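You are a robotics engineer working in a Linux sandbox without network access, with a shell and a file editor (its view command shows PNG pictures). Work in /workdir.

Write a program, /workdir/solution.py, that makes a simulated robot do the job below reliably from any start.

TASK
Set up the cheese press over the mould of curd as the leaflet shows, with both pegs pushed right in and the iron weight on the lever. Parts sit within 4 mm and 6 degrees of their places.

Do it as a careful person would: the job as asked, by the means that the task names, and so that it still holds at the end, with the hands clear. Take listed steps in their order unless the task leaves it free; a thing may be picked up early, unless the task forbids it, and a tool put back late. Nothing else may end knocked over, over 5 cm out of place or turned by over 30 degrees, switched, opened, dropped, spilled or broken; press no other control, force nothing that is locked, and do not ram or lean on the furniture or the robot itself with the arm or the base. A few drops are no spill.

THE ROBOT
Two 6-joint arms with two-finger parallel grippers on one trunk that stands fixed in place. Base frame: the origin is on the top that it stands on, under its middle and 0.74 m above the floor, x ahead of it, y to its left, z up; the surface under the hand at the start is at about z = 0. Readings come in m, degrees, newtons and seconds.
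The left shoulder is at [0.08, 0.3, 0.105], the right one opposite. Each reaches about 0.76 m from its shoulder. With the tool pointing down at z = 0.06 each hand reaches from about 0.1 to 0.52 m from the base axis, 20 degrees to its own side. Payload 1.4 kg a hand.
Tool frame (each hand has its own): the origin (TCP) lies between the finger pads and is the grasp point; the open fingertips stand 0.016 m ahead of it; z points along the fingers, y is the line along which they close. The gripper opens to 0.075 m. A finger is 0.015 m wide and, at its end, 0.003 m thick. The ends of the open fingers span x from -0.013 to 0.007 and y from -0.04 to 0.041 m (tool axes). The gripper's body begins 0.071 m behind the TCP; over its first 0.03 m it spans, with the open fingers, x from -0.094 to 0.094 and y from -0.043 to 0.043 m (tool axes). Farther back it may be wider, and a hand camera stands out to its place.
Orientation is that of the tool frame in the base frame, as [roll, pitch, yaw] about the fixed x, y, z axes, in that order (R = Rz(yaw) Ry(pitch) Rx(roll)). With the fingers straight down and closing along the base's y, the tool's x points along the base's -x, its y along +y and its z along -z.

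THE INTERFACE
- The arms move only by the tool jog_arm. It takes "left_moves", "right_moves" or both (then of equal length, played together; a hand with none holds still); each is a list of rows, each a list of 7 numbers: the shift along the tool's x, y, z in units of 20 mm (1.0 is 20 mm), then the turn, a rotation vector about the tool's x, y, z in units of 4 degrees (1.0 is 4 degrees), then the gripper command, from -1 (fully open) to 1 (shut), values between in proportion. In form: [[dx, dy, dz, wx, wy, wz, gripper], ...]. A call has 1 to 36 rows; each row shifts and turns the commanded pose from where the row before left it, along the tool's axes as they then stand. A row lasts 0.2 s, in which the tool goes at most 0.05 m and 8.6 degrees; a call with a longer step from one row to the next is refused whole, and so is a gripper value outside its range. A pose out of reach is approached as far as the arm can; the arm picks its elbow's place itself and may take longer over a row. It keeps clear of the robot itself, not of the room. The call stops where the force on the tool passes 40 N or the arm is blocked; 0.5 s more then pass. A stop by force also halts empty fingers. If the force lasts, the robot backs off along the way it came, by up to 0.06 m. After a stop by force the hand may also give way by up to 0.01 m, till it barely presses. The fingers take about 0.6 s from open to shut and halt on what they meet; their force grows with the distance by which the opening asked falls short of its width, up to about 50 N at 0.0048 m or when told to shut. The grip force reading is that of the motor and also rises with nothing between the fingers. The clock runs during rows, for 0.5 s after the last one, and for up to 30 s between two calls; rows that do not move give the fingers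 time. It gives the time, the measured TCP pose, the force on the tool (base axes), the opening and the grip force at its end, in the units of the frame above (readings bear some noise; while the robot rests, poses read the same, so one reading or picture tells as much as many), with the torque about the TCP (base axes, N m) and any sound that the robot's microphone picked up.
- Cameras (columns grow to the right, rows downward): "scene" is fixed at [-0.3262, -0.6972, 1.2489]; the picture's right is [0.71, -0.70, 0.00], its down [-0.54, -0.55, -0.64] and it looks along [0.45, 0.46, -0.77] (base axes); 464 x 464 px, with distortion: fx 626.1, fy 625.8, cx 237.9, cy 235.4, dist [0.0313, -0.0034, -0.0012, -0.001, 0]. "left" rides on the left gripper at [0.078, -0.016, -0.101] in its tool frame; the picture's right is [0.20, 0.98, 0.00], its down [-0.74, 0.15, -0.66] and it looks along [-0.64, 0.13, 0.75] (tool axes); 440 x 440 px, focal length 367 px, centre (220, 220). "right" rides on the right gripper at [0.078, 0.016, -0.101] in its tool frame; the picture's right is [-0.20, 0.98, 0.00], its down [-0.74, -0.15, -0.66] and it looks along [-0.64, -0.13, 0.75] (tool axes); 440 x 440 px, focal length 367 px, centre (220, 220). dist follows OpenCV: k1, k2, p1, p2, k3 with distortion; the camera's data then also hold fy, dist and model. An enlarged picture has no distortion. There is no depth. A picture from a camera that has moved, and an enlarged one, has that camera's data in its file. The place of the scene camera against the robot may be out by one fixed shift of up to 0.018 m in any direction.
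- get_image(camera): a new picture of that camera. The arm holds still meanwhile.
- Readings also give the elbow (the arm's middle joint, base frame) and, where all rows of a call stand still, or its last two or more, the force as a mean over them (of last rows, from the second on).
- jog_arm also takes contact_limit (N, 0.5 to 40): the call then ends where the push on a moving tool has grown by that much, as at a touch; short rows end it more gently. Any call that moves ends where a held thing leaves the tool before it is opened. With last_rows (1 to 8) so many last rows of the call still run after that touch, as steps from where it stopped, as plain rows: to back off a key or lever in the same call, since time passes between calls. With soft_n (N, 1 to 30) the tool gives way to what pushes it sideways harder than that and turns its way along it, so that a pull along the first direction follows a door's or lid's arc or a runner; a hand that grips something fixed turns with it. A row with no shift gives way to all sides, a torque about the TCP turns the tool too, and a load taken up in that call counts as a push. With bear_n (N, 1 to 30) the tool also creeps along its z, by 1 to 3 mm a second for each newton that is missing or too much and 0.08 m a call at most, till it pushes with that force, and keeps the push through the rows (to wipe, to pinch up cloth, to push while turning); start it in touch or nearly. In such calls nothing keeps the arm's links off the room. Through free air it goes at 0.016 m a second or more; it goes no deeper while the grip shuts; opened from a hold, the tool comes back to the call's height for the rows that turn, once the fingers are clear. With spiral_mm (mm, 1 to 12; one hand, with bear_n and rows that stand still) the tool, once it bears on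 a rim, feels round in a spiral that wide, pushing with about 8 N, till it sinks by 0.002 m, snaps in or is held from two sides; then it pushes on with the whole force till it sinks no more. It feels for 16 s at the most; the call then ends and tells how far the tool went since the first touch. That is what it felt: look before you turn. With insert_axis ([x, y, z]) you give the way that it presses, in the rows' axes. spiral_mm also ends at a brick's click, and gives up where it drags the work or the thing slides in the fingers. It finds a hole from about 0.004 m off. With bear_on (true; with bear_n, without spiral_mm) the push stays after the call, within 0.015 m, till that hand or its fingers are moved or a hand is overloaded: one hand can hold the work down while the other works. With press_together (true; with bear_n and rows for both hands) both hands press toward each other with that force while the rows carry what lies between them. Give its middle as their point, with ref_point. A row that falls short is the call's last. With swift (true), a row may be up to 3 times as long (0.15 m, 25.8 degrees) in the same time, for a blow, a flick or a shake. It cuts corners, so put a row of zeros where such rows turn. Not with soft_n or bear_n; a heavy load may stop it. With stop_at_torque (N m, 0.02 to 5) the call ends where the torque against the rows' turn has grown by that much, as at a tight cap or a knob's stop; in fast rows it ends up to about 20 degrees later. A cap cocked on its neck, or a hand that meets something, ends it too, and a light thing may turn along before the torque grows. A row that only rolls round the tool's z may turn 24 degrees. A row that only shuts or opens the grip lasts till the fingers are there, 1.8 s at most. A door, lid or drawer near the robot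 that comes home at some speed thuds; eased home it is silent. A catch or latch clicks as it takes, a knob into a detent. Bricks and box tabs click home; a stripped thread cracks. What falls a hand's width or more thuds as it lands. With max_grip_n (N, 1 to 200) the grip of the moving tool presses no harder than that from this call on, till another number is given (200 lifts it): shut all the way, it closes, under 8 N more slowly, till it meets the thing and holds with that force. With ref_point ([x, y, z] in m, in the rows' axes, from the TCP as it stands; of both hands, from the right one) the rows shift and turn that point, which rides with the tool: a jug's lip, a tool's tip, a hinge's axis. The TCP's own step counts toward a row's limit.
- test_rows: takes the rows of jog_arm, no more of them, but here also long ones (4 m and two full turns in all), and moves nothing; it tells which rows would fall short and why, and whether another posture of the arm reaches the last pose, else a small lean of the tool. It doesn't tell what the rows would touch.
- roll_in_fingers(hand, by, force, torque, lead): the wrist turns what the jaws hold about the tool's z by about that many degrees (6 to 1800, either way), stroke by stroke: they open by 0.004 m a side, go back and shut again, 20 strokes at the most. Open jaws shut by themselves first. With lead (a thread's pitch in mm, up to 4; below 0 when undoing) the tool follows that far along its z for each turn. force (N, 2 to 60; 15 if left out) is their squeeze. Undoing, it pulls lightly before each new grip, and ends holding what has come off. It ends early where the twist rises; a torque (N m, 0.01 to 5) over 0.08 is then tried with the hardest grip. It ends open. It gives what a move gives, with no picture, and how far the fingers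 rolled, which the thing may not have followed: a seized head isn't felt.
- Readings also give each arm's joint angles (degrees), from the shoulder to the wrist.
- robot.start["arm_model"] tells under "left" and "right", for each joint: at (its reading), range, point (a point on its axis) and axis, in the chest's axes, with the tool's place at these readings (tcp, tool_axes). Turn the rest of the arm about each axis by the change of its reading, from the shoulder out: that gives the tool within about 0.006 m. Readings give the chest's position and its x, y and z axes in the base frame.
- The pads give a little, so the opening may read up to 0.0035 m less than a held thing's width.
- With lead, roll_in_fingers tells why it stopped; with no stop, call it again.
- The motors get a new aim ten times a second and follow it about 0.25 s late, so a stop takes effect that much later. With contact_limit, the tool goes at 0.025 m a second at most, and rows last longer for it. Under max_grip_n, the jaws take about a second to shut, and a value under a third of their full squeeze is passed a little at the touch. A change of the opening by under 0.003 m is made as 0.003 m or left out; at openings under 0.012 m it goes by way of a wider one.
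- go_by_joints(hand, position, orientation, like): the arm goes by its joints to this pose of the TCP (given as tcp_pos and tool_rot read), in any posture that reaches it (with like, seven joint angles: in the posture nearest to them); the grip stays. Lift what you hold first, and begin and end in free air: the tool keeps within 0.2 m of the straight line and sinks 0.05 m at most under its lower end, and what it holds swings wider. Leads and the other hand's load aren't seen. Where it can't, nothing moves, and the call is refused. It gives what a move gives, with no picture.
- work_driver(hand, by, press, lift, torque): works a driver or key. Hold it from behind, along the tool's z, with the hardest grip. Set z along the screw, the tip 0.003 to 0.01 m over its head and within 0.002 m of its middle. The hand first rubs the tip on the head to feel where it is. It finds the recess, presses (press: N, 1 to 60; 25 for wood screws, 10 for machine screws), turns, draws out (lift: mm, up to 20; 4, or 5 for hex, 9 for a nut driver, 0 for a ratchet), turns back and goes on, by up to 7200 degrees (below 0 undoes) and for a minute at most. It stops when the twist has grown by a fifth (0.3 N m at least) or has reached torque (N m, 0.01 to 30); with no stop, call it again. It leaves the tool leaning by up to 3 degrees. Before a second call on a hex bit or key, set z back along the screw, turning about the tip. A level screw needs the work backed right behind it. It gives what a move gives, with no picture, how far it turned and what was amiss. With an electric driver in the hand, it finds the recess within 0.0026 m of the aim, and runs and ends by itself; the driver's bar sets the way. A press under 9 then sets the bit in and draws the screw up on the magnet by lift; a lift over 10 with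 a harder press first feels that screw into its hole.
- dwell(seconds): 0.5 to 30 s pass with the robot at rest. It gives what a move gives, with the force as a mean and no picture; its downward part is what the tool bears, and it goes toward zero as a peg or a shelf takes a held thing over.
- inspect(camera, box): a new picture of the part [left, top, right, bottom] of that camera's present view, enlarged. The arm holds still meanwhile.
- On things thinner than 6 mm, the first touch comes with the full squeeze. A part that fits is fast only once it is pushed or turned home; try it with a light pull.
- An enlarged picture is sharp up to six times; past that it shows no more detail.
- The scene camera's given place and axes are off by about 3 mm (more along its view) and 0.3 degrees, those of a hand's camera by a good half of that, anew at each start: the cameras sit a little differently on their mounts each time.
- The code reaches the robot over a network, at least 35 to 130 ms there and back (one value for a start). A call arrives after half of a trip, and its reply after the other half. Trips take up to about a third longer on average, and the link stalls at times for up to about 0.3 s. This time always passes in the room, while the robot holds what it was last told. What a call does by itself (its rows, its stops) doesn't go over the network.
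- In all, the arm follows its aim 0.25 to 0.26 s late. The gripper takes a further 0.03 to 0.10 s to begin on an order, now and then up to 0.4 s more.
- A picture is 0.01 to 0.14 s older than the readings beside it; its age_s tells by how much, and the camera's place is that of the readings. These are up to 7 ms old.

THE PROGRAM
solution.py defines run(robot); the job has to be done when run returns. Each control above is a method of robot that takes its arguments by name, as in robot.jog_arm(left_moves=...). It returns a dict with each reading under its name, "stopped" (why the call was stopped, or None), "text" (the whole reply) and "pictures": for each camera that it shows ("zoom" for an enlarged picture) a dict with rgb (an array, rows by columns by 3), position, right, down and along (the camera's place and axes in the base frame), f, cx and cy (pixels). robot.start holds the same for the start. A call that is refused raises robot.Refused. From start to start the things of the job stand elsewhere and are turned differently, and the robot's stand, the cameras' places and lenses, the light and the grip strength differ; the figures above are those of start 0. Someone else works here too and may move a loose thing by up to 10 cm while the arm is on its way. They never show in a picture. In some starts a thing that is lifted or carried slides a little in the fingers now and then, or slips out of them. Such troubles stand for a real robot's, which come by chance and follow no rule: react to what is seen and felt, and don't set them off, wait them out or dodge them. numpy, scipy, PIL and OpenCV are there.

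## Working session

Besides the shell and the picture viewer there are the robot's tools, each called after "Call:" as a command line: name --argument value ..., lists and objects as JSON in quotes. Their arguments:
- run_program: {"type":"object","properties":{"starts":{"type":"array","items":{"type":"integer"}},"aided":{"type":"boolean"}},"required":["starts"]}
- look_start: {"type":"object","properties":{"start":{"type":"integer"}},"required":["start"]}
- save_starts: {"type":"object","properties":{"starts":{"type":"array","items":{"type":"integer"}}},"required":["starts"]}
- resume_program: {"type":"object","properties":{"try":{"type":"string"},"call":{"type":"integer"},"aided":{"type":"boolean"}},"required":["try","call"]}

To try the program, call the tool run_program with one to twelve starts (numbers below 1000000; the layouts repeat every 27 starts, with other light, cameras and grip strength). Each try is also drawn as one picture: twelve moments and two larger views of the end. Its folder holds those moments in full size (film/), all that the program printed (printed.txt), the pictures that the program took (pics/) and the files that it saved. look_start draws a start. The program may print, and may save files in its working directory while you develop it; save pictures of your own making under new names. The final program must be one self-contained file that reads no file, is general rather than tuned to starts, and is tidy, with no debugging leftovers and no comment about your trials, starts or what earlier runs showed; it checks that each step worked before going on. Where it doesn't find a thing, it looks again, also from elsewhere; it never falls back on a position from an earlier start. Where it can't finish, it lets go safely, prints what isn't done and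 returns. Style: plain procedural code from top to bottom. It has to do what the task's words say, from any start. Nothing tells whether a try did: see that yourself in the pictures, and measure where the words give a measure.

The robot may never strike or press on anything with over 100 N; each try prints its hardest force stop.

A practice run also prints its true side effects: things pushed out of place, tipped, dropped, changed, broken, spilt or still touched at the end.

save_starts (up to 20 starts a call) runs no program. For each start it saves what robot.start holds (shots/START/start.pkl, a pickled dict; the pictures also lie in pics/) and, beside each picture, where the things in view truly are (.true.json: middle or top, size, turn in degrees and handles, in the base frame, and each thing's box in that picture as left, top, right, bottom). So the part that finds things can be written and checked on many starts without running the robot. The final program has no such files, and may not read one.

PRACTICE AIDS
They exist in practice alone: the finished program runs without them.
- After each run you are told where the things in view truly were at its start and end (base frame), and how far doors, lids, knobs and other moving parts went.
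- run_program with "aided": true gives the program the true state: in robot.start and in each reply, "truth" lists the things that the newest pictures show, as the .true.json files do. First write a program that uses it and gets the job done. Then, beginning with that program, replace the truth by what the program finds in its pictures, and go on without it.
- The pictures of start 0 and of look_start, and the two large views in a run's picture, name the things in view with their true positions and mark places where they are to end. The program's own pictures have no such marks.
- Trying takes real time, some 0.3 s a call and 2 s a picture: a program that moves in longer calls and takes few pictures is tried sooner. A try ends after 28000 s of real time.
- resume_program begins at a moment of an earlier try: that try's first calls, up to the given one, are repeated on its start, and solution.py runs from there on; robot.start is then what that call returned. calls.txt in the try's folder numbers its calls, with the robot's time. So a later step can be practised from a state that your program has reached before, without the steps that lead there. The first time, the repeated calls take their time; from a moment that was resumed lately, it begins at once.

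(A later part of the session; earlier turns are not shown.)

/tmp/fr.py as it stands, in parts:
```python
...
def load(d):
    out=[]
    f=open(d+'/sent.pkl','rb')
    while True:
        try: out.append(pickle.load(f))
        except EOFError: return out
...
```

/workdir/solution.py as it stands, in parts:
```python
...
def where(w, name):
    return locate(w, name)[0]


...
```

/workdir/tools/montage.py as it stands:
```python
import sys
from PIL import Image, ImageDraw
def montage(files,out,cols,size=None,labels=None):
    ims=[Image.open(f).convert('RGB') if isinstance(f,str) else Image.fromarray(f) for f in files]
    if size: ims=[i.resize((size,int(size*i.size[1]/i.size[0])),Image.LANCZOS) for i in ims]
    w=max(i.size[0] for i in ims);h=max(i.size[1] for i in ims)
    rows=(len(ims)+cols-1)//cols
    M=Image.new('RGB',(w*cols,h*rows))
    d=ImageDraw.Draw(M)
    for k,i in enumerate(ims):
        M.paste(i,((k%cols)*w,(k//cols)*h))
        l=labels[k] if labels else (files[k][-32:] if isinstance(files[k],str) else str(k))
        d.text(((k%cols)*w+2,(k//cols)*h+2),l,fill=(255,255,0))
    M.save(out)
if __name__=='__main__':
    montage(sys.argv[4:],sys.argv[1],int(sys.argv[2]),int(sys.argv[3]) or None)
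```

View /workdir/runs/038_start216/film.png

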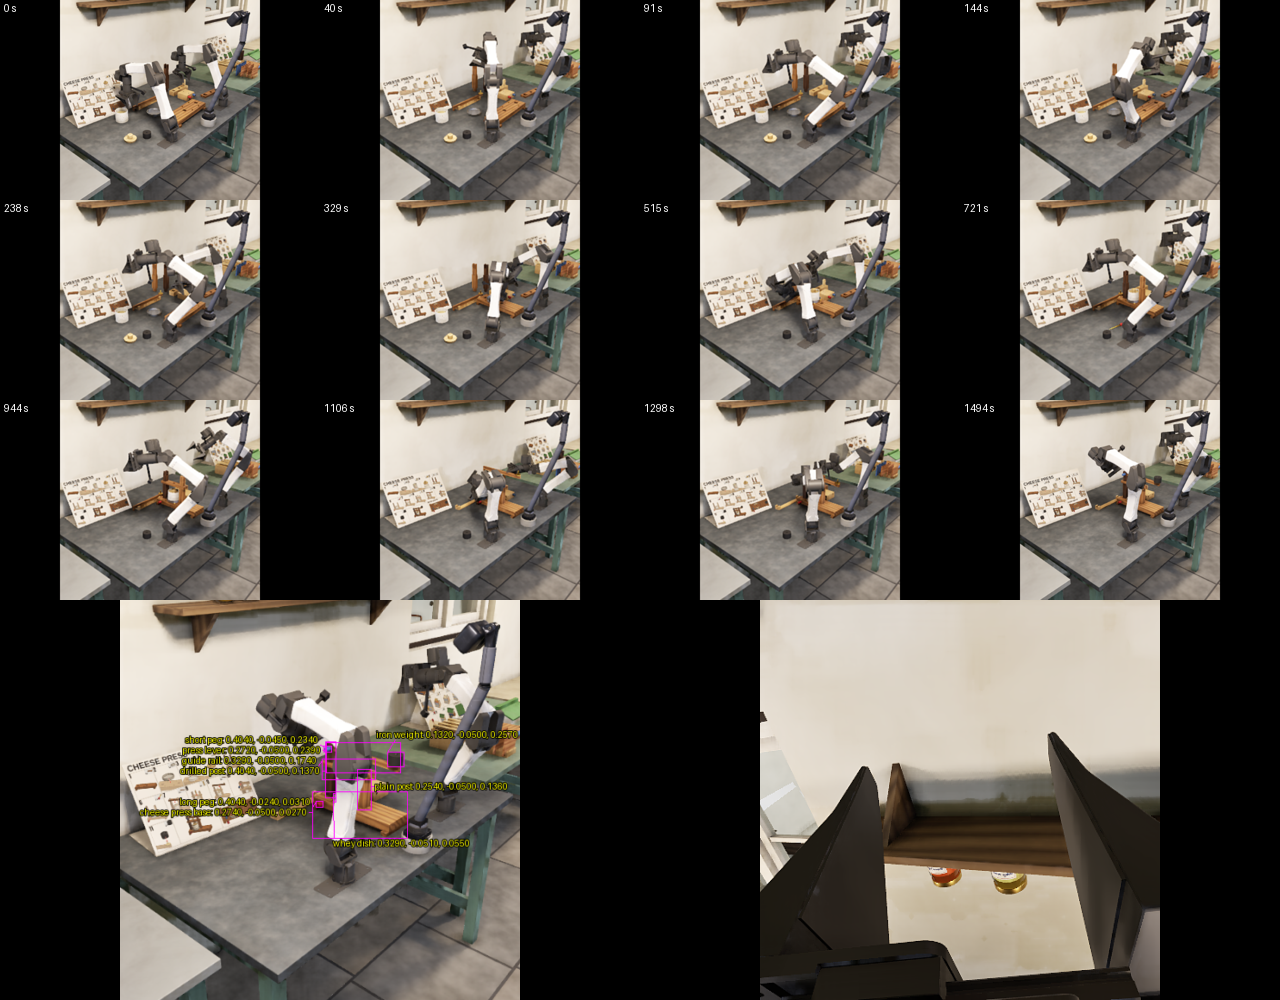

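```bash
cd /workdir; export OMP_NUM_THREADS=1; cat > /tmp/chk.py <<'E'
import numpy as np
R={
211:((.304,.287,-91),dict(dish=(.306,.343,.055),mould=(.306,.341,.086),foll=(.305,.341,.117),dpost=(.308,.417,.137),ppost=(.304,.267,.136),rail=(.305,.342,.174),ram=(.306,.342,.179),lever=(.304,.285,.239),weight=(.3,.146,.257),lpeg=(.28,.418,.031),speg=(.302,.417,.234))),
212:((.354,-.21,-85),dict(dish=(.348,-.156,.055),mould=(.35,-.156,.086),foll=(.35,-.155,.117),dpost=(.343,-.081,.137),ppost=(.355,-.23,.136),rail=(.349,-.156,.174),ram=(.349,-.155,.179),lever=(.354,-.214,.239),weight=(.365,-.352,.257),lpeg=(.317,-.082,.031),speg=(.337,-.083,.234))),
213:((.334,-.172,-69),dict(dish=(.314,-.121,.055),mould=(.314,-.119,.086),foll=(.314,-.119,.117),dpost=(.288,-.051,.137),ppost=(.341,-.191,.136),rail=(.314,-.121,.174),ram=(.314,-.12,.179),lever=(.336,-.175,.239),weight=(.385,-.304,.257),lpeg=(.262,-.06,.031),speg=(.282,-.054,.234))),
214:((.372,-.178,-94),dict(dish=(.376,-.122,.055),mould=(.376,-.124,.086),foll=(.376,-.125,.117),dpost=(.381,-.049,.137),ppost=(.371,-.198,.136),rail=(.376,-.124,.174),ram=(.376,-.124,.179),lever=(.373,-.182,.239),weight=(.364,-.321,.257),lpeg=(.354,-.046,.031),speg=(.374,-.05,.234))),
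215:((.346,-.173,-81),dict(dish=(.337,-.119,.055),mould=(.338,-.119,.086),foll=(.338,-.12,.117),dpost=(.325,-.045,.137),ppost=(.349,-.193,.136),rail=(.338,-.119,.174),ram=(.338,-.119,.179),lever=(.347,-.177,.239),weight=(.369,-.314,.257),lpeg=(.299,-.049,.031),speg=(.319,-.047,.234))),
216:((.274,-.05,180),dict(dish=(.329,-.051,.055),mould=(.33,-.051,.086),foll=(.329,-.05,.117),dpost=(.404,-.05,.137),ppost=(.254,-.05,.136),rail=(.329,-.05,.174),ram=(.329,-.05,.179),lever=(.272,-.05,.239),weight=(.132,-.05,.257),lpeg=(.404,-.024,.031),speg=(.404,-.045,.234)))}
for s,((x,y,a),d) in R.items():
    a=np.radians(a); M=np.array([[np.cos(a),np.sin(a)],[-np.sin(a),np.cos(a)]])
    print(s,' '.join('%s(%d,%d)'%(k,*np.round(M@(np.array(v[:2])-(x,y))*1000)) for k,v in d.items()))
E
python3 /tmp/chk.py
grep -n "get_image" solution.py; grep -n "snap(w, [a-z\"]*)" solution.py
for d in runs/035_start227 runs/035_start20[6-9] runs/035_start210 runs/038_*; do echo "$d: $(grep get_image $d/calls.txt | awk '{printf "%d ", $2}')"; done
for d in runs/038_*; do ls $d/pics/*.png | tail -4 | tr '\n' ' '; echo; done
```

```text
211 dish(-56,1) mould(-54,1) foll(-54,0) dpost(-130,2) ppost(20,0) rail(-55,0) ram(-55,1) lever(2,0) weight(141,-2) lpeg(-131,-26) speg(-130,-4)
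212 dish(-54,-1) mould(-54,1) foll(-55,1) dpost(-129,0) ppost(20,-1) rail(-54,0) ram(-55,0) lever(4,0) weight(142,-1) lpeg(-131,-26) speg(-128,-6)
213 dish(-55,0) mould(-57,0) foll(-57,0) dpost(-129,0) ppost(20,0) rail(-55,0) ram(-56,0) lever(4,1) weight(142,0) lpeg(-130,-27) speg(-129,-6)
214 dish(-56,0) mould(-54,0) foll(-53,0) dpost(-129,0) ppost(20,0) rail(-54,0) ram(-54,0) lever(4,1) weight(143,2) lpeg(-130,-27) speg(-128,-7)
215 dish(-55,0) mould(-55,1) foll(-54,0) dpost(-130,-1) ppost(20,0) rail(-55,1) ram(-55,1) lever(4,0) weight(143,1) lpeg(-130,-27) speg(-129,-7)
216 dish(-55,1) mould(-56,1) foll(-55,0) dpost(-130,0) ppost(20,0) rail(-55,0) ram(-55,0) lever(2,0) weight(142,0) lpeg(-130,-26) speg(-130,-5)
1098:    view = snap(w, camera)
2217:    view, found = tinted(w, snap(w, camera)), []
2394:    views = [tinted(w, snap(w, camera)) for camera in CAMERAS]
runs/035_start227: 
runs/035_start206: 
runs/035_start207: 
runs/035_start208: 
runs/035_start209: 
runs/035_start210: 
runs/038_start211: 
runs/038_start212: 
runs/038_start213: 
runs/038_start214: 
runs/038_start215: 
runs/038_start216: 
runs/038_start211/pics/985_zoom.png runs/038_start211/pics/992_zoom.png runs/038_start211/pics/993_zoom.png runs/038_start211/pics/997_zoom.png 
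runs/038_start212/pics/989_zoom.png runs/038_start212/pics/995_zoom.png runs/038_start212/pics/996_zoom.png runs/038_start212/pics/998_zoom.png 
runs/038_start213/pics/980_zoom.png runs/038_start213/pics/983_zoom.png runs/038_start213/pics/997_zoom.png runs/038_start213/pics/998_zoom.png 
runs/038_start214/pics/989_zoom.png runs/038_start214/pics/991_zoom.png runs/038_start214/pics/995_zoom.png runs/038_start214/pics/996_zoom.png 
runs/038_start215/pics/996_zoom.png runs/038_start215/pics/997_zoom.png runs/038_start215/pics/998_zoom.png runs/038_start215/pics/999_zoom.png 
runs/038_start216/pics/989_zoom.png runs/038_start216/pics/994_zoom.png runs/038_start216/pics/995_zoom.png runs/038_start216/pics/997_zoom.png 
```

```bash
cd /workdir; sed -n '/^def stand_clear/,$p' solution.py
```

```text
def stand_clear(w):
    """Takes the hands up and away, and a last look at the press from the side of its pegs."""
    for hand in HANDS:
        park(w, hand)
    if w["done"]:
        points = np.array([before_seat(w, name, 0.035)[:3, 3] for name in w["done"]])
        weights = np.array([10 if "peg" in name else 1 for name in w["done"]])
        look_round(w, overlook(w, np.average(points, 0, weights), points, weights))


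def run(robot):
    w = new_world(robot)
    for stage in (build_press, empty_hands, check_press, empty_hands, stand_clear):
        try:
            stage(w)
        except Exception as trouble:
            print(f"{stage.__name__} was cut short: {trouble!r}")
    undone = [name for name in SEATS if name not in w["done"] or not is_home(w, name)]
    print("Not done: " + ", ".join(undone) if undone else "The press is set up.")
```

```bash
cd /workdir; export OMP_NUM_THREADS=1; sed -n '/^def snap/,/^def /p' solution.py; sed -n 1092,1112p solution.py; grep -n "look_round(" solution.py; cat runs/038_start211/pics/985_zoom.json; echo; cat tools/pic.py
F=""; for d in runs/038_*; do F="$F $(ls $d/pics/*_zoom.png | sort -t/ -k4 -n | tail -3 | tr '\n' ' ')"; done; python3 tools/montage.py v/a.png 6 260 $F
```

```text
def snap(w, camera, square=None):
    size = len(w["lens"][camera]["rgb"])
    reply = w["robot"].inspect(camera=camera, box=square or [0, 0, size, size])
    return dict(make_view(reply["pictures"]["zoom"]), camera=camera)


def fit_in(w, view, name, extra):
        measure(w, view, name, slides[:1])
    return measure(w, view, names[-1], slides)


def look_round(w, camera):
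    """Measures all that a camera's whole view shows, the big things first; tells which loose ones are amiss."""
    view = snap(w, camera)
    names = sorted((name for name, _ in things(w, "leaflet")), key=lambda name: -np.ptp(CORNERS[name], axis=0).sum())
    loose = [name for name in names if name in NEWTONS and w["frames"][name][0] in ("room", *HANDS)]
    return [name for name in names if measure(w, view, name, [FAR] * (name in loose)) is False and name in loose]


# ---------------------------------------------------------------- moving
#
# The joints are springs with friction: the aim sent to them differs from the posture
# wanted by the sag under the load and by the friction's band.

def aim_for(w, hand, q):
    return q - load_torques(w, hand, links(hand, q)) / STIFFNESS + w["bias"][hand]


1096:def look_round(w, camera):
2363:                look_round(w, hand)
2473:    for name in look_round(w, camera):
2689:            look_round(w, helper)
2791:            look_round(w, hand)
2978:        look_round(w, overlook(w, np.average(points, 0, weights), points, weights))
{"position": [-0.1665, 0.7858, 0.9021], "right": [-0.6748, -0.738, 0.0], "down": [-0.6, 0.5486, -0.5823], "along": [0.4297, -0.3929, -0.813], "f": 420.3, "cx": 237.3, "cy": 234.8, "age_s": 0.039}
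import sys,glob
def pic(run,call):
    lines=[l.split() for l in open(run+'/calls.txt')]
    k=sum(1 for l in lines[:call] if l[-1]=='inspect')
    return sorted(glob.glob(run+'/pics/*_zoom.png'),key=lambda f:int(f.split('/')[-1].split('_')[0]))[k-1]
if __name__=='__main__':
    print(' '.join(pic(sys.argv[1],int(c)) for c in sys.argv[2:]))
```

View /workdir/v/a.png

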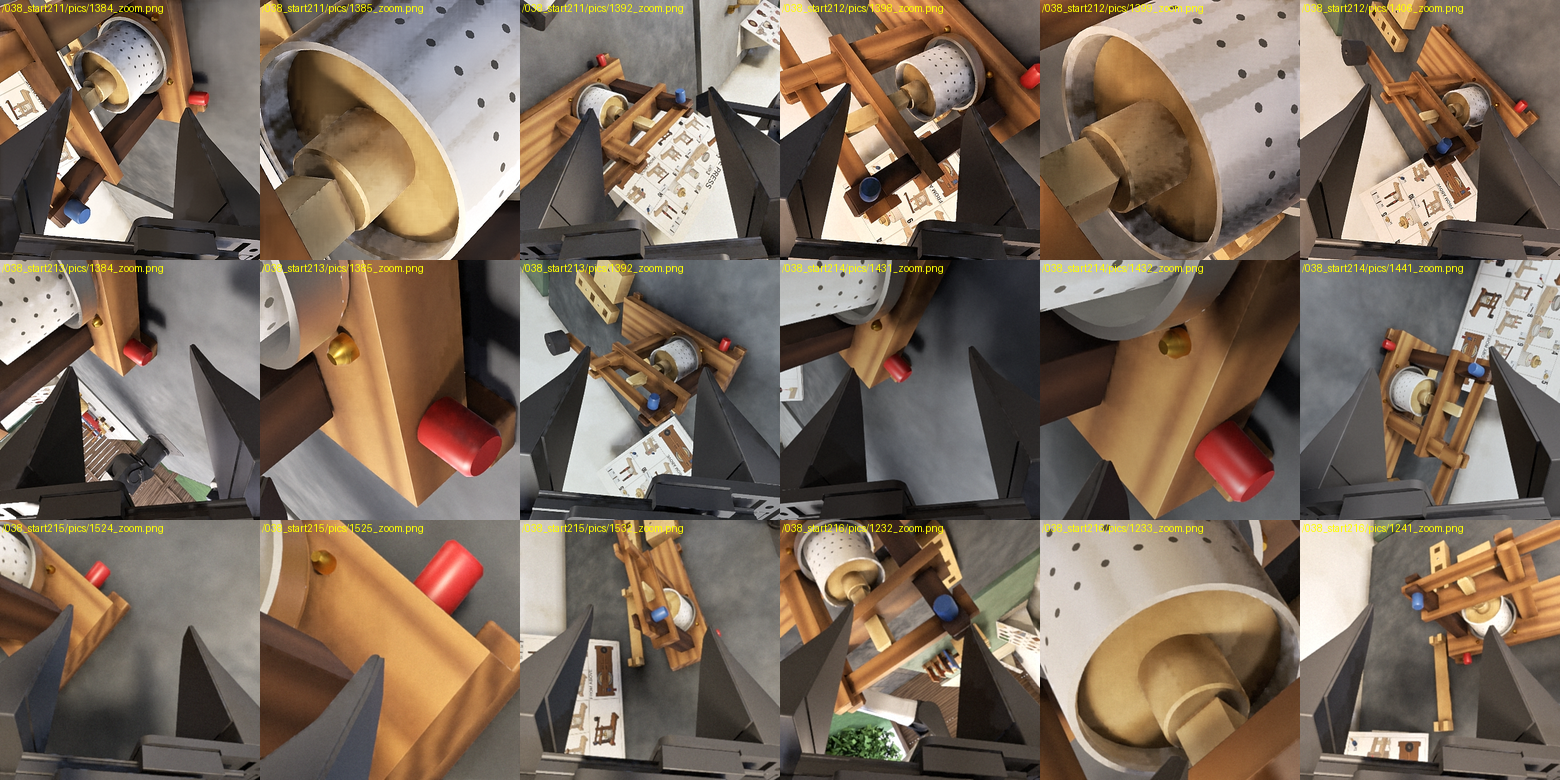

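```bash
cd /workdir; export OMP_NUM_THREADS=1; sed -n 2462,2530p solution.py; cat > /tmp/slips.py <<'E'
import glob,json,sys,numpy as np
for run in ['runs/035_start227']+sorted(glob.glob('runs/035_start2[01]*'))+sorted(glob.glob('runs/038_*')):
    lines=[l.split() for l in open(run+'/calls.txt')]
    ins=[(int(l[0]),float(l[1])) for l in lines if l[-1]=='inspect']
    fs=sorted(glob.glob(run+'/pics/*_zoom.json'),key=lambda f:int(f.split('/')[-1].split('_')[0]))
    J=[json.load(open(f)) for f in fs]
    sc=json.load(open(glob.glob(run+'/pics/000_scene.json')[0])) if glob.glob(run+'/pics/000_scene.json') else None
    P=np.array([j['position'] for j in J]); top=P[np.argmax(P[:,2])]
    vals,counts=np.unique(P,axis=0,return_counts=True); top=vals[counts.argmax()]
    scene=np.linalg.norm(P-top,axis=1)<1e-3
    F=np.array([j['f'] for j in J]); 
    full=np.where(scene,F<F[scene].min()*1.01,F<F[~scene].min()*1.03)
    out=[]
    for i in np.flatnonzero(scene&full):
        n=0
        while i+1+n<len(J) and scene[i+1+n]: n+=1
        three=i+2<len(J) and full[i+1] and full[i+2] and not scene[i+1] and not scene[i+2]
        out.append('%d@%d%s'%(ins[i][0],ins[i][1],'*SW' if three else '+%d'%n))
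    print(run,len(ins),len(J),' '.join(out))
E
python3 /tmp/slips.py
```

```text
def sight(w, names, cameras):
    """Looks at the last named thing with each camera; one that none of them sees is astray."""
    seen = any([look(w, camera, names, slides=ANY_SLIDE) for camera in cameras])
    if not seen and not holder_of(w, names[-1]):
        w["astray"].add(names[-1])
    return seen


def check_table(w, camera):
    """Looks round, and notes loose things that are gone from their places; False if there are any."""
    for name in look_round(w, camera):
        if look(w, camera, [name], slides=ANY_SLIDE) is False:
            sight(w, [name], [other for other in CAMERAS if other != camera])
    return not w["astray"]


def let_go(w, name, parent):
    """Leaves a held thing where it is, and checks that it stays."""
    hand = holder_of(w, name)
    rehang(w, name, parent, doubt(1, 1))
    if "peg" in name and is_entered(w, name):
        parent, seat = SEATS[name][:2]
        set_frame(w, name, parent, seat @ shift(z=-off_line(w, name)[0]), doubt((0.4, 0.4, 2), 1))
    open_hand(w, hand)
    return sight(w, [name] if parent == "room" else [parent, name], (hand, OTHER[hand], "scene"))


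def approach(w, name, grasp):
    """Takes the open fingers round a thing, watching it on the way; False if it moves or is hit."""
    hand, G, back = grasp["hand"], grasp["G"], BACKS[grasp["back"]]
    first = where(w, name) @ G
    if not go(w, hand, first @ shift(*back)) or not check_table(w, hand):
        return False
    if not (look(w, hand, [name], slides=ANY_SLIDE) or sight(w, [name], ["scene"])):
        return False
    if gap(first, where(w, name) @ G)[0] > 0.02:
        return False
    start = where(w, hand)
    for share in (0.45, 0.2, 0):
        T = where(w, name) @ G @ shift(*share * back)
        if glide(w, hand, T):
            nudge(w, hand, T, *((0.002, 3) if share else (0.001, 5)))
        seen = share < 0.4 or look(w, hand, [name], around(G[:3, 3], 0.06), (3, FAR))
        if seen is None:
            seen = look(w, "scene", [name], slides=ANY_SLIDE)
        off = gap(where(w, hand), where(w, name) @ G @ shift(*share * back))[0]
        if seen is False or off > 0.0045 + 0.012 * share:
            if seen and gap(T, where(w, name) @ G @ shift(*share * back))[0] < 0.004:
                shun(w, hand, w["q"][hand], 1 + int(np.linalg.norm(push_on(w, hand)) > 4))
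            relax(w, hand)
            glide(w, hand, start)
            loosen(w, name, wobble(w, name, 2))
            sight(w, [name], [hand])
            return False
    return True


def take(w, name, grasp):
    """Grips a thing, where it stands or in the other hand."""
    hand, G, giver = grasp["hand"], grasp["G"], holder_of(w, name)
    set_opening(w, hand, GRASPS[name]["opening"][grasp["row"]])
    w["grasp"][hand] = grasp
    if not approach(w, name, grasp):
        return False
    w["held"][hand] = name
    work_fingers(w, hand, 6)
    if not holds(w, hand):
        shun(w, hand, w["q"][hand], 1)
runs/035_start227 786 786 7@15+27 137@132+0 155@157*SW 175@221+0 219@270+0 242@300+2 245@305+1 272@328+1 273@328+0 296@358+2 299@363+1 331@391+1 332@392+0 350@415+1 353@424+0 382@450+1 386@451+1 387@452+0 417@485+2 420@493+1 447@520+1 448@520+0 473@556+2 477@567+1 527@622+1 528@622+0 551@668+0 589@723+0 606@750+1 609@758+0 643@788+0 677@826+1 678@827+0 726@894+2 734@908+1 737@909+11 800@1060+11 967@1372+10 968@1373+9 1017@1466+12
runs/035_start206 417 417 7@15+18 94@92*SW 117@102*SW 136@158+0 155@184+1 158@190+0 184@215+1 185@215+0 210@245+2 214@256+1 240@279+1 241@279+0 263@310+2 267@321+1 297@350+1 301@351+1 302@351+0 325@399+2 328@405+1 379@447+1 380@447+0 408@484+2 411@490+1 455@532+1 456@532+0 478@564+2 481@579+1 537@629+0 571@673+1 572@674*SW 613@734+2 619@760+1 659@794+1 660@794+0 689@828+1 692@836+0 721@863+1 722@863+0 762@918+1 767@927+0 800@955+1 801@956+0 826@990+1 829@1000+0 903@1072+1 904@1073+0 922@1097+2 925@1106+1 974@1154+0
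runs/035_start207 474 474 7@16+17 103@120+0 125@163*SW 144@219+0 165@239+2 168@243+1 201@271+1 202@272+0 222@298+2 225@304+1 265@340+1 266@341+0 282@366+2 285@375+1 330@413+1 334@414+1 335@415+0 363@445+2 367@456+1 416@504+1 417@504+0 452@548+2 455@557+1 494@600+1 495@601+0 519@669+0 561@759+0 577@776+1 581@788+0 638@850+1 639@851+0 689@927+2 695@944+1 736@980+1 737@980+0 764@1014+1 768@1026+0 825@1085+1 826@1086+0 887@1170+2 892@1183+1 936@1219+1 937@1220+0 985@1317+0 1008@1362+2 1012@1384+1 1152@1511+0 1173@1540+1 1174@1540+0 1208@1590+0 1227@1616+2 1230@1625+1 1276@1669+0
runs/035_start208 489 489 7@15+25 108@112+1 151@159+0 174@234+0 198@266+2 202@276+1 229@301+1 230@302+0 249@325+1 252@331+0 284@367+1 285@367+0 309@399+1 312@405+0 347@448+1 351@449+1 352@449+0 380@483+2 384@494+1 437@545+1 438@545+0 462@575+2 465@580+1 507@630+1 508@630+0 531@670+2 535@684+1 582@729+0 613@772+1 614@772+0 664@843+1 692@882+2 697@896+1 737@932+1 738@933+0 762@969+1 766@981+0 823@1035+1 824@1036+0 849@1069+2 852@1074+1 902@1120+1 903@1120+0 943@1194+0 967@1243+2 971@1267+1 1011@1319+0 1027@1359+0 1042@1389+1 1046@1408+0 1116@1486+1 1117@1486+0 1133@1539+0 1152@1601+0 1178@1643+1 1181@1652+0 1231@1706+0
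runs/035_start209 709 709 7@15+34 165@142+17 378@351*SW 400@423+0 419@443+2 422@451+1 446@470+1 447@470+0 472@500+2 475@506+1 504@530+1 505@531+0 522@553+1 525@561+0 554@587+1 558@588+1 559@588+0 585@616+2 589@628+1 664@696+1 665@696+0 687@722+2 690@728+1 746@799+1 747@799+0 779@860+0 803@924+0 836@981+0 856@1006+1 861@1028+0 905@1083+1 910@1091+0 964@1148+1 965@1149*SW 1019@1231+1 1026@1250+0 1075@1289+1 1076@1289+0 1097@1318+2 1101@1330+1 1153@1391+1 1154@1392+0 1203@1461+2 1208@1475+1 1268@1531+1 1269@1532+0 1315@1619+0 1347@1667+1 1351@1686+0 1420@1761+1 1421@1761+0 1459@1812+0 1488@1853+1 1491@1861+0 1543@1914+0
runs/035_start210 514 514 7@16+19 105@131+0 177@201+0 198@265+0 235@309+0 255@331+1 258@338+0 284@363+1 285@363+0 306@390+1 309@395+0 338@424+1 339@424+0 356@447+2 359@455+1 394@489+1 398@490+1 399@491+0 421@523+2 425@543+1 463@580+1 464@580+0 484@615+1 487@622+0 517@648+1 522@657+0 559@697+1 560@697+0 584@763+0 625@848+0 650@889+2 653@895+1 697@937+1 702@950+0 751@1005+1 752@1006+0 802@1079+2 807@1092+1 854@1138+1 855@1139+0 879@1172+1 882@1182+0 920@1220+1 921@1221+0 971@1294+2 976@1305+1 1040@1367+1 1041@1368+0 1084@1450+0 1112@1504+1 1116@1520+0 1178@1587+1 1179@1588+0 1199@1610+1 1203@1622+0 1244@1664+0
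runs/038_start211 582 582 7@15+18 121@106+4 289@243*SW 310@307+0 327@331+2 331@341+1 368@374+1 369@374+0 393@403+2 396@409+1 422@431+1 423@432+0 443@456+2 446@465+1 486@514+1 490@515+1 491@516+0 543@583+2 548@598+1 589@640+1 590@641+0 617@674+2 620@679+1 675@784+1 676@785+0 698@823+1 703@844+0 763@900+0 789@938+0 816@965+1 817@965+0 872@1038+2 878@1053+1 927@1108+1 928@1108+0 956@1146+1 960@1159+0 1014@1217+1 1015@1217+0 1063@1285+2 1068@1300+1 1111@1343+1 1112@1344+0 1137@1382+2 1141@1401+1 1231@1504+1 1232@1504+0 1249@1525+2 1252@1534+1 1292@1570+0
runs/038_start212 571 571 7@15+23 149@118+9 265@232*SW 285@295+0 308@329+1 312@342+0 339@366+1 340@366+0 366@396+2 369@401+1 408@435+1 409@436+0 430@463+1 434@473+0 481@519+1 485@520+1 486@520+0 511@551+2 514@560+1 553@597+1 554@598+0 596@662+1 602@684+0 627@706+1 654@757+2 660@774+1 714@833+1 715@834+0 733@869+1 738@891+0 775@933+1 776@934+0 825@1008+1 831@1026+0 869@1060+1 870@1061+0 899@1108+2 903@1118+1 934@1148+1 935@1148+0 977@1210+1 982@1226+0 1044@1275+1 1045@1275+0 1097@1371+0 1124@1413+1 1128@1435+0 1215@1528+1 1216@1529+0 1243@1563+2 1247@1575+1 1309@1639+0
runs/038_start213 582 582 7@16+28 142@128+3 258@235*SW 277@292*SW 325@348+0 347@376+1 351@386+0 383@415+1 384@416+0 392@430+15 393@431+14 413@454+15 457@506+1 460@512+0 493@542+1 494@543+0 513@569+1 517@579+0 556@619+1 560@620+1 561@620+0 581@656+2 585@669+1 619@702+1 620@703+0 650@742+2 653@747+1 688@780+1 689@781+0 716@830+0 734@855+1 738@890+0 777@931+0 808@977+0 838@1024+1 839@1024+0 881@1091+1 886@1102+0 917@1134+1 918@1135+0 943@1172+2 947@1183+1 983@1219+1 984@1219+0 1027@1286+2 1033@1303+1 1066@1331+1 1067@1331+0 1102@1398+0 1119@1437+1 1123@1455+0 1231@1562+1 1232@1563+0 1264@1604+2 1267@1614+1 1306@1654+0
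runs/038_start214 594 594 7@16+32 172@158+4 282@278*SW 303@346+0 325@382+2 328@395+1 355@421+1 356@422+0 381@462+2 384@469+1 425@507+1 426@507+0 449@536+2 452@552+1 500@608+1 504@609+1 505@610+0 524@650+2 529@677+1 583@731+1 584@732+0 623@796+2 629@817+1 657@846+1 658@847+0 688@916+0 704@938+1 708@963+0 755@1011+0 788@1063+1 789@1064+0 837@1145+1 842@1161+0 895@1221+1 896@1221+0 926@1259+2 929@1268+1 967@1310+1 968@1311+0 1001@1391+1 1028@1429+2 1033@1443+1 1071@1477+1 1072@1477+0 1122@1575+0 1147@1623+1 1151@1644+0 1226@1738+1 1227@1738+0 1267@1798+0 1294@1837+2 1297@1846+1 1339@1895+0
runs/038_start215 606 606 7@15+21 136@135+7 242@243*SW 262@304+0 274@322+1 277@323+10 323@393+10 387@492+1 391@503+0 415@526+1 416@527+0 439@554+1 442@561+0 488@606+1 489@606+0 508@632+1 512@642+0 558@684+1 562@685+1 563@686+0 590@718+2 594@730+1 631@764+1 632@764+0 685@845+1 713@887+2 719@907+1 757@955+1 758@955+0 780@999+0 805@1032+1 809@1052+0 858@1109+0 883@1148+1 884@1148+0 931@1236+2 937@1253+1 975@1287+1 976@1288+0 1002@1329+1 1006@1339+0 1051@1386+1 1052@1387+0 1084@1467+0 1110@1500+2 1115@1515+1 1155@1552+1 1156@1552+0 1200@1624+0 1223@1671+2 1227@1694+1 1313@1784+1 1314@1784+0 1349@1829+0 1376@1867+1 1380@1879+0 1434@1933+0
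runs/038_start216 472 472 7@15+21 109@118+1 158@180*SW 177@238*SW 224@290+0 241@308+1 244@313+0 270@335+1 271@335+0 292@363+1 295@370+0 328@398+1 329@398+0 352@427+1 356@438+0 390@475+1 394@476+1 395@476+0 414@498+2 417@505+1 473@556+1 474@556+0 498@583+2 501@592+1 539@628+1 540@628+0 577@710+0 595@740+1 599@754+0 660@809+1 661@810+0 699@871+2 704@886+1 761@936+1 762@937+0 785@966+2 788@973+1 837@1018+1 838@1018+0 886@1084+1 891@1097+0 936@1140+1 937@1141+0 972@1206+0 998@1248+1 1002@1269+0 1087@1358+1 1088@1358+0 1103@1378+2 1107@1390+1 1156@1435+0
```

```bash
cd /workdir; export OMP_NUM_THREADS=1; python3 tools/montage.py v/a.png 4 390 $(python3 tools/pic.py runs/038_start213 325 383 384 392 413 457 493 513) $(python3 tools/pic.py runs/038_start215 262 274 277 323); python3 tools/montage.py v/b.png 4 390 $(python3 tools/pic.py runs/035_start206 537 571 573 574 613) $(python3 tools/pic.py runs/035_start209 910 964 966 967 1019); sed -n 380,415p runs/038_start213/calls.txt | tr '\n' ';'; echo; sed -n 260,280p runs/038_start215/calls.txt | tr '\n' ';'
```

```text
380 415.1 s inspect;381 415.4 s inspect;382 415.6 s inspect;383 415.7 s inspect;384 416.1 s inspect;385 416.9 s test_rows;386 423.5 s jog_arm;387 423.6 s test_rows;388 429.8 s jog_arm;389 429.8 s inspect;390 430.2 s inspect;391 430.5 s inspect;392 430.8 s inspect;393 431.3 s inspect;394 431.4 s inspect;395 431.9 s inspect;396 432.1 s inspect;397 432.6 s inspect;398 433.2 s inspect;399 433.3 s inspect;400 434.2 s inspect;401 434.8 s inspect;402 435.8 s inspect;403 437.2 s inspect;404 438.3 s inspect;405 438.4 s inspect;406 441.4 s inspect;407 443.2 s inspect;408 443.4 s inspect;409 445.5 s inspect;410 450.0 s jog_arm;411 450.1 s test_rows;412 454.1 s jog_arm;413 454.2 s inspect;414 454.4 s inspect;415 454.6 s inspect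;
260 274.2 s inspect;261 274.5 s inspect;262 304.6 s inspect;263 305.3 s test_rows;264 311.1 s jog_arm;265 311.2 s test_rows;266 316.8 s jog_arm;267 316.9 s inspect;268 317.1 s inspect;269 319.0 s jog_arm;270 319.1 s inspect;271 320.4 s jog_arm;272 322.2 s jog_arm;273 322.3 s inspect;274 322.6 s inspect;275 323.1 s inspect;276 323.4 s inspect;277 323.7 s inspect;278 323.9 s inspect;279 324.3 s inspect;280 324.6 s inspect;
```

View /workdir/v/a.png

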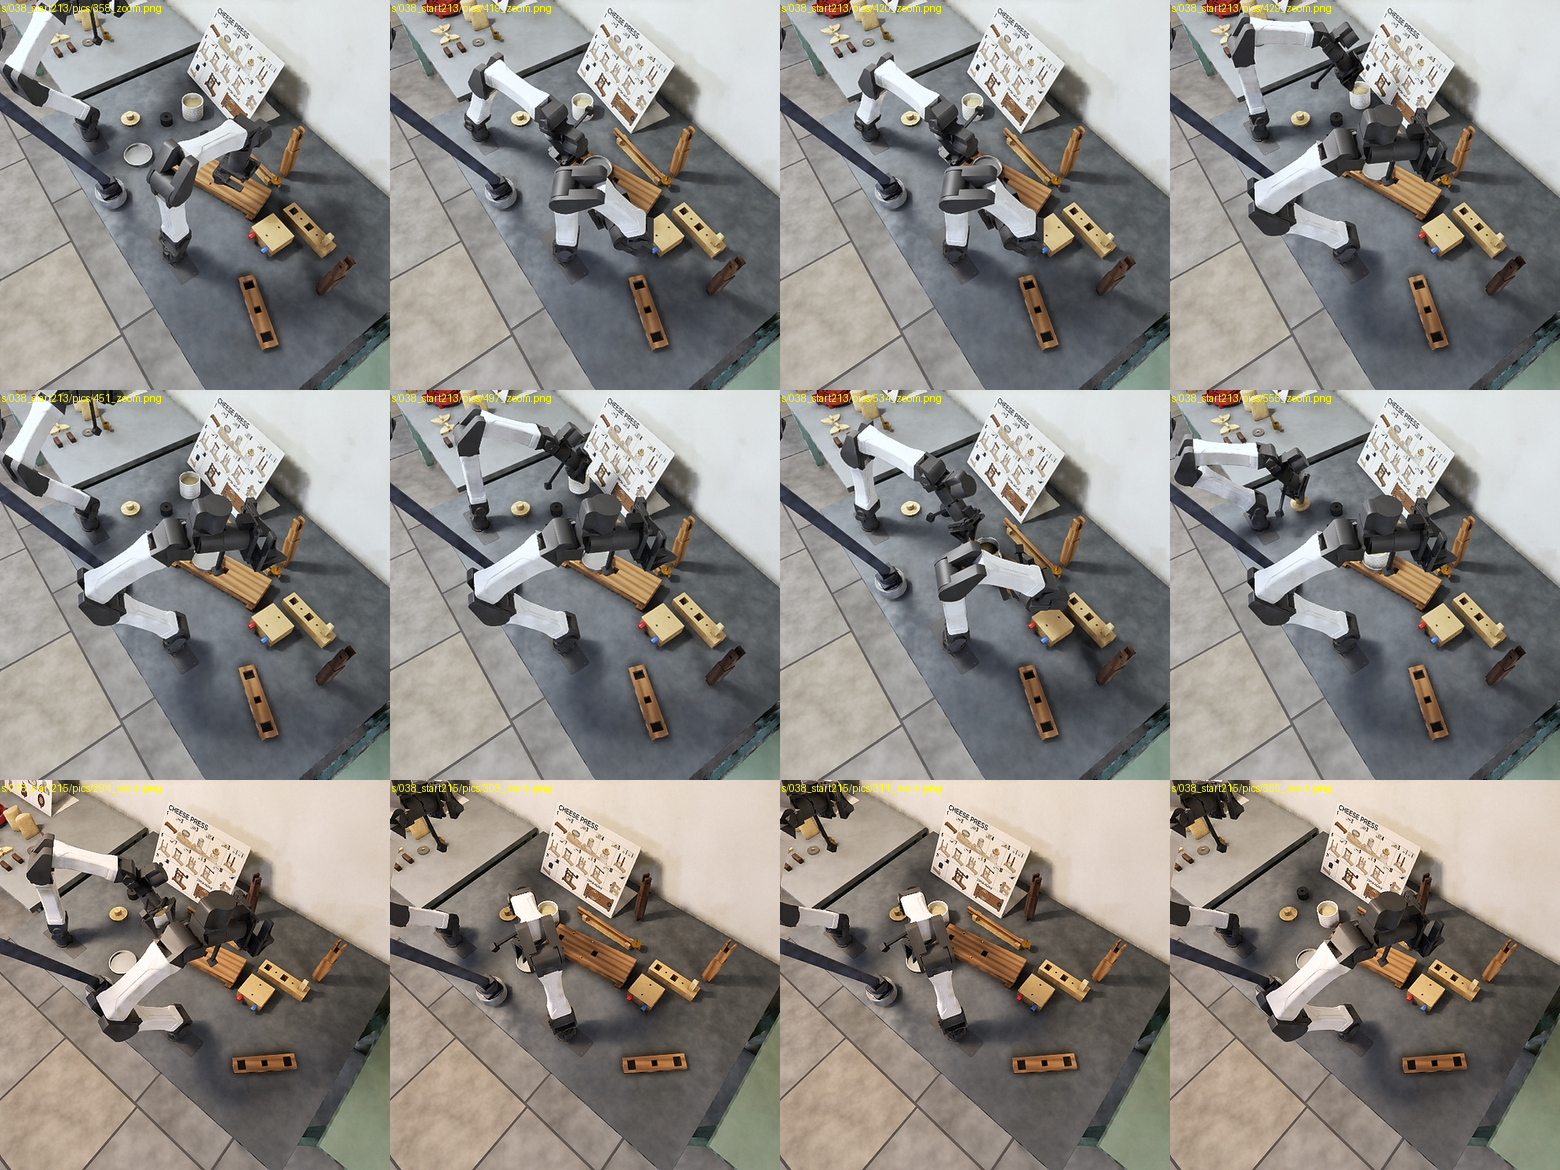

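View /workdir/v/b.png

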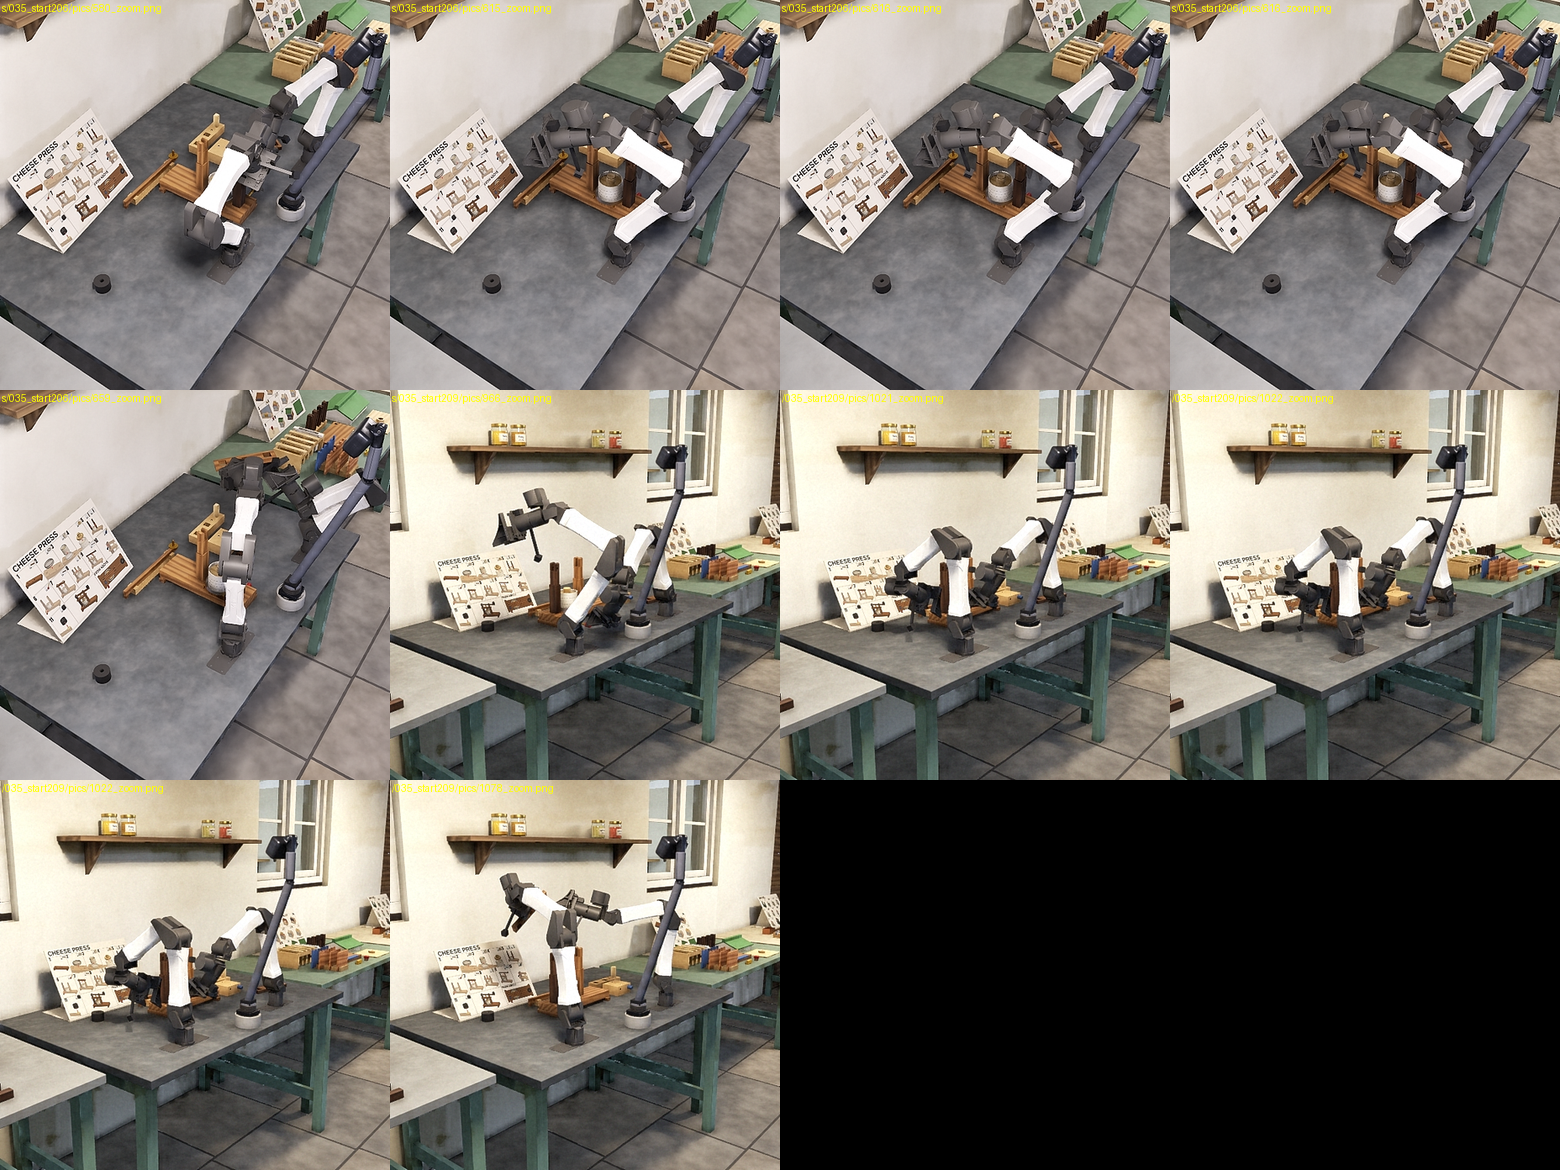

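```bash
cd /workdir; cmp solution.py runs/038_start216/solution.py && cmp solution.py runs/035_start227/solution.py && echo "same file as in all 12 tries"; grep -n "^import\|^from\|open(\|np.load\|pickle\|truth\|/workdir\|sleep" solution.py; grep -n "print(" solution.py; grep -niE "trial|earlier run|start [0-9]|debug|todo" solution.py; sed -n 1,25p solution.py
```

```text
same file as in all 12 tries
7:import itertools
9:import cv2
10:import numpy as np
11:from scipy.spatial.transform import Rotation
2987:            print(f"{stage.__name__} was cut short: {trouble!r}")
2989:    print("Not done: " + ", ".join(undone) if undone else "The press is set up.")
"""Sets up the cheese press as its leaflet shows.

All that is known lives in one dict, w: the poses of the things, the hands and the cameras, and how
doubtful they are. Each picture corrects them by fitting the edges of the things' shapes. Each part
is picked up, lined up over its seat while the other hand's camera watches, eased in and checked.
"""
import itertools

import cv2
import numpy as np
from scipy.spatial.transform import Rotation

MM = 0.001
DEG = np.pi / 180
UP = np.array([0.0, 0.0, 1.0])
HANDS = ("left", "right")
OTHER = {"left": "right", "right": "left"}


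# ---------------------------------------------------------------- poses

def pose(turn=np.eye(3), place=(0, 0, 0)):
    T = np.eye(4)
    T[:3, :3], T[:3, 3] = turn, place
    return T
```

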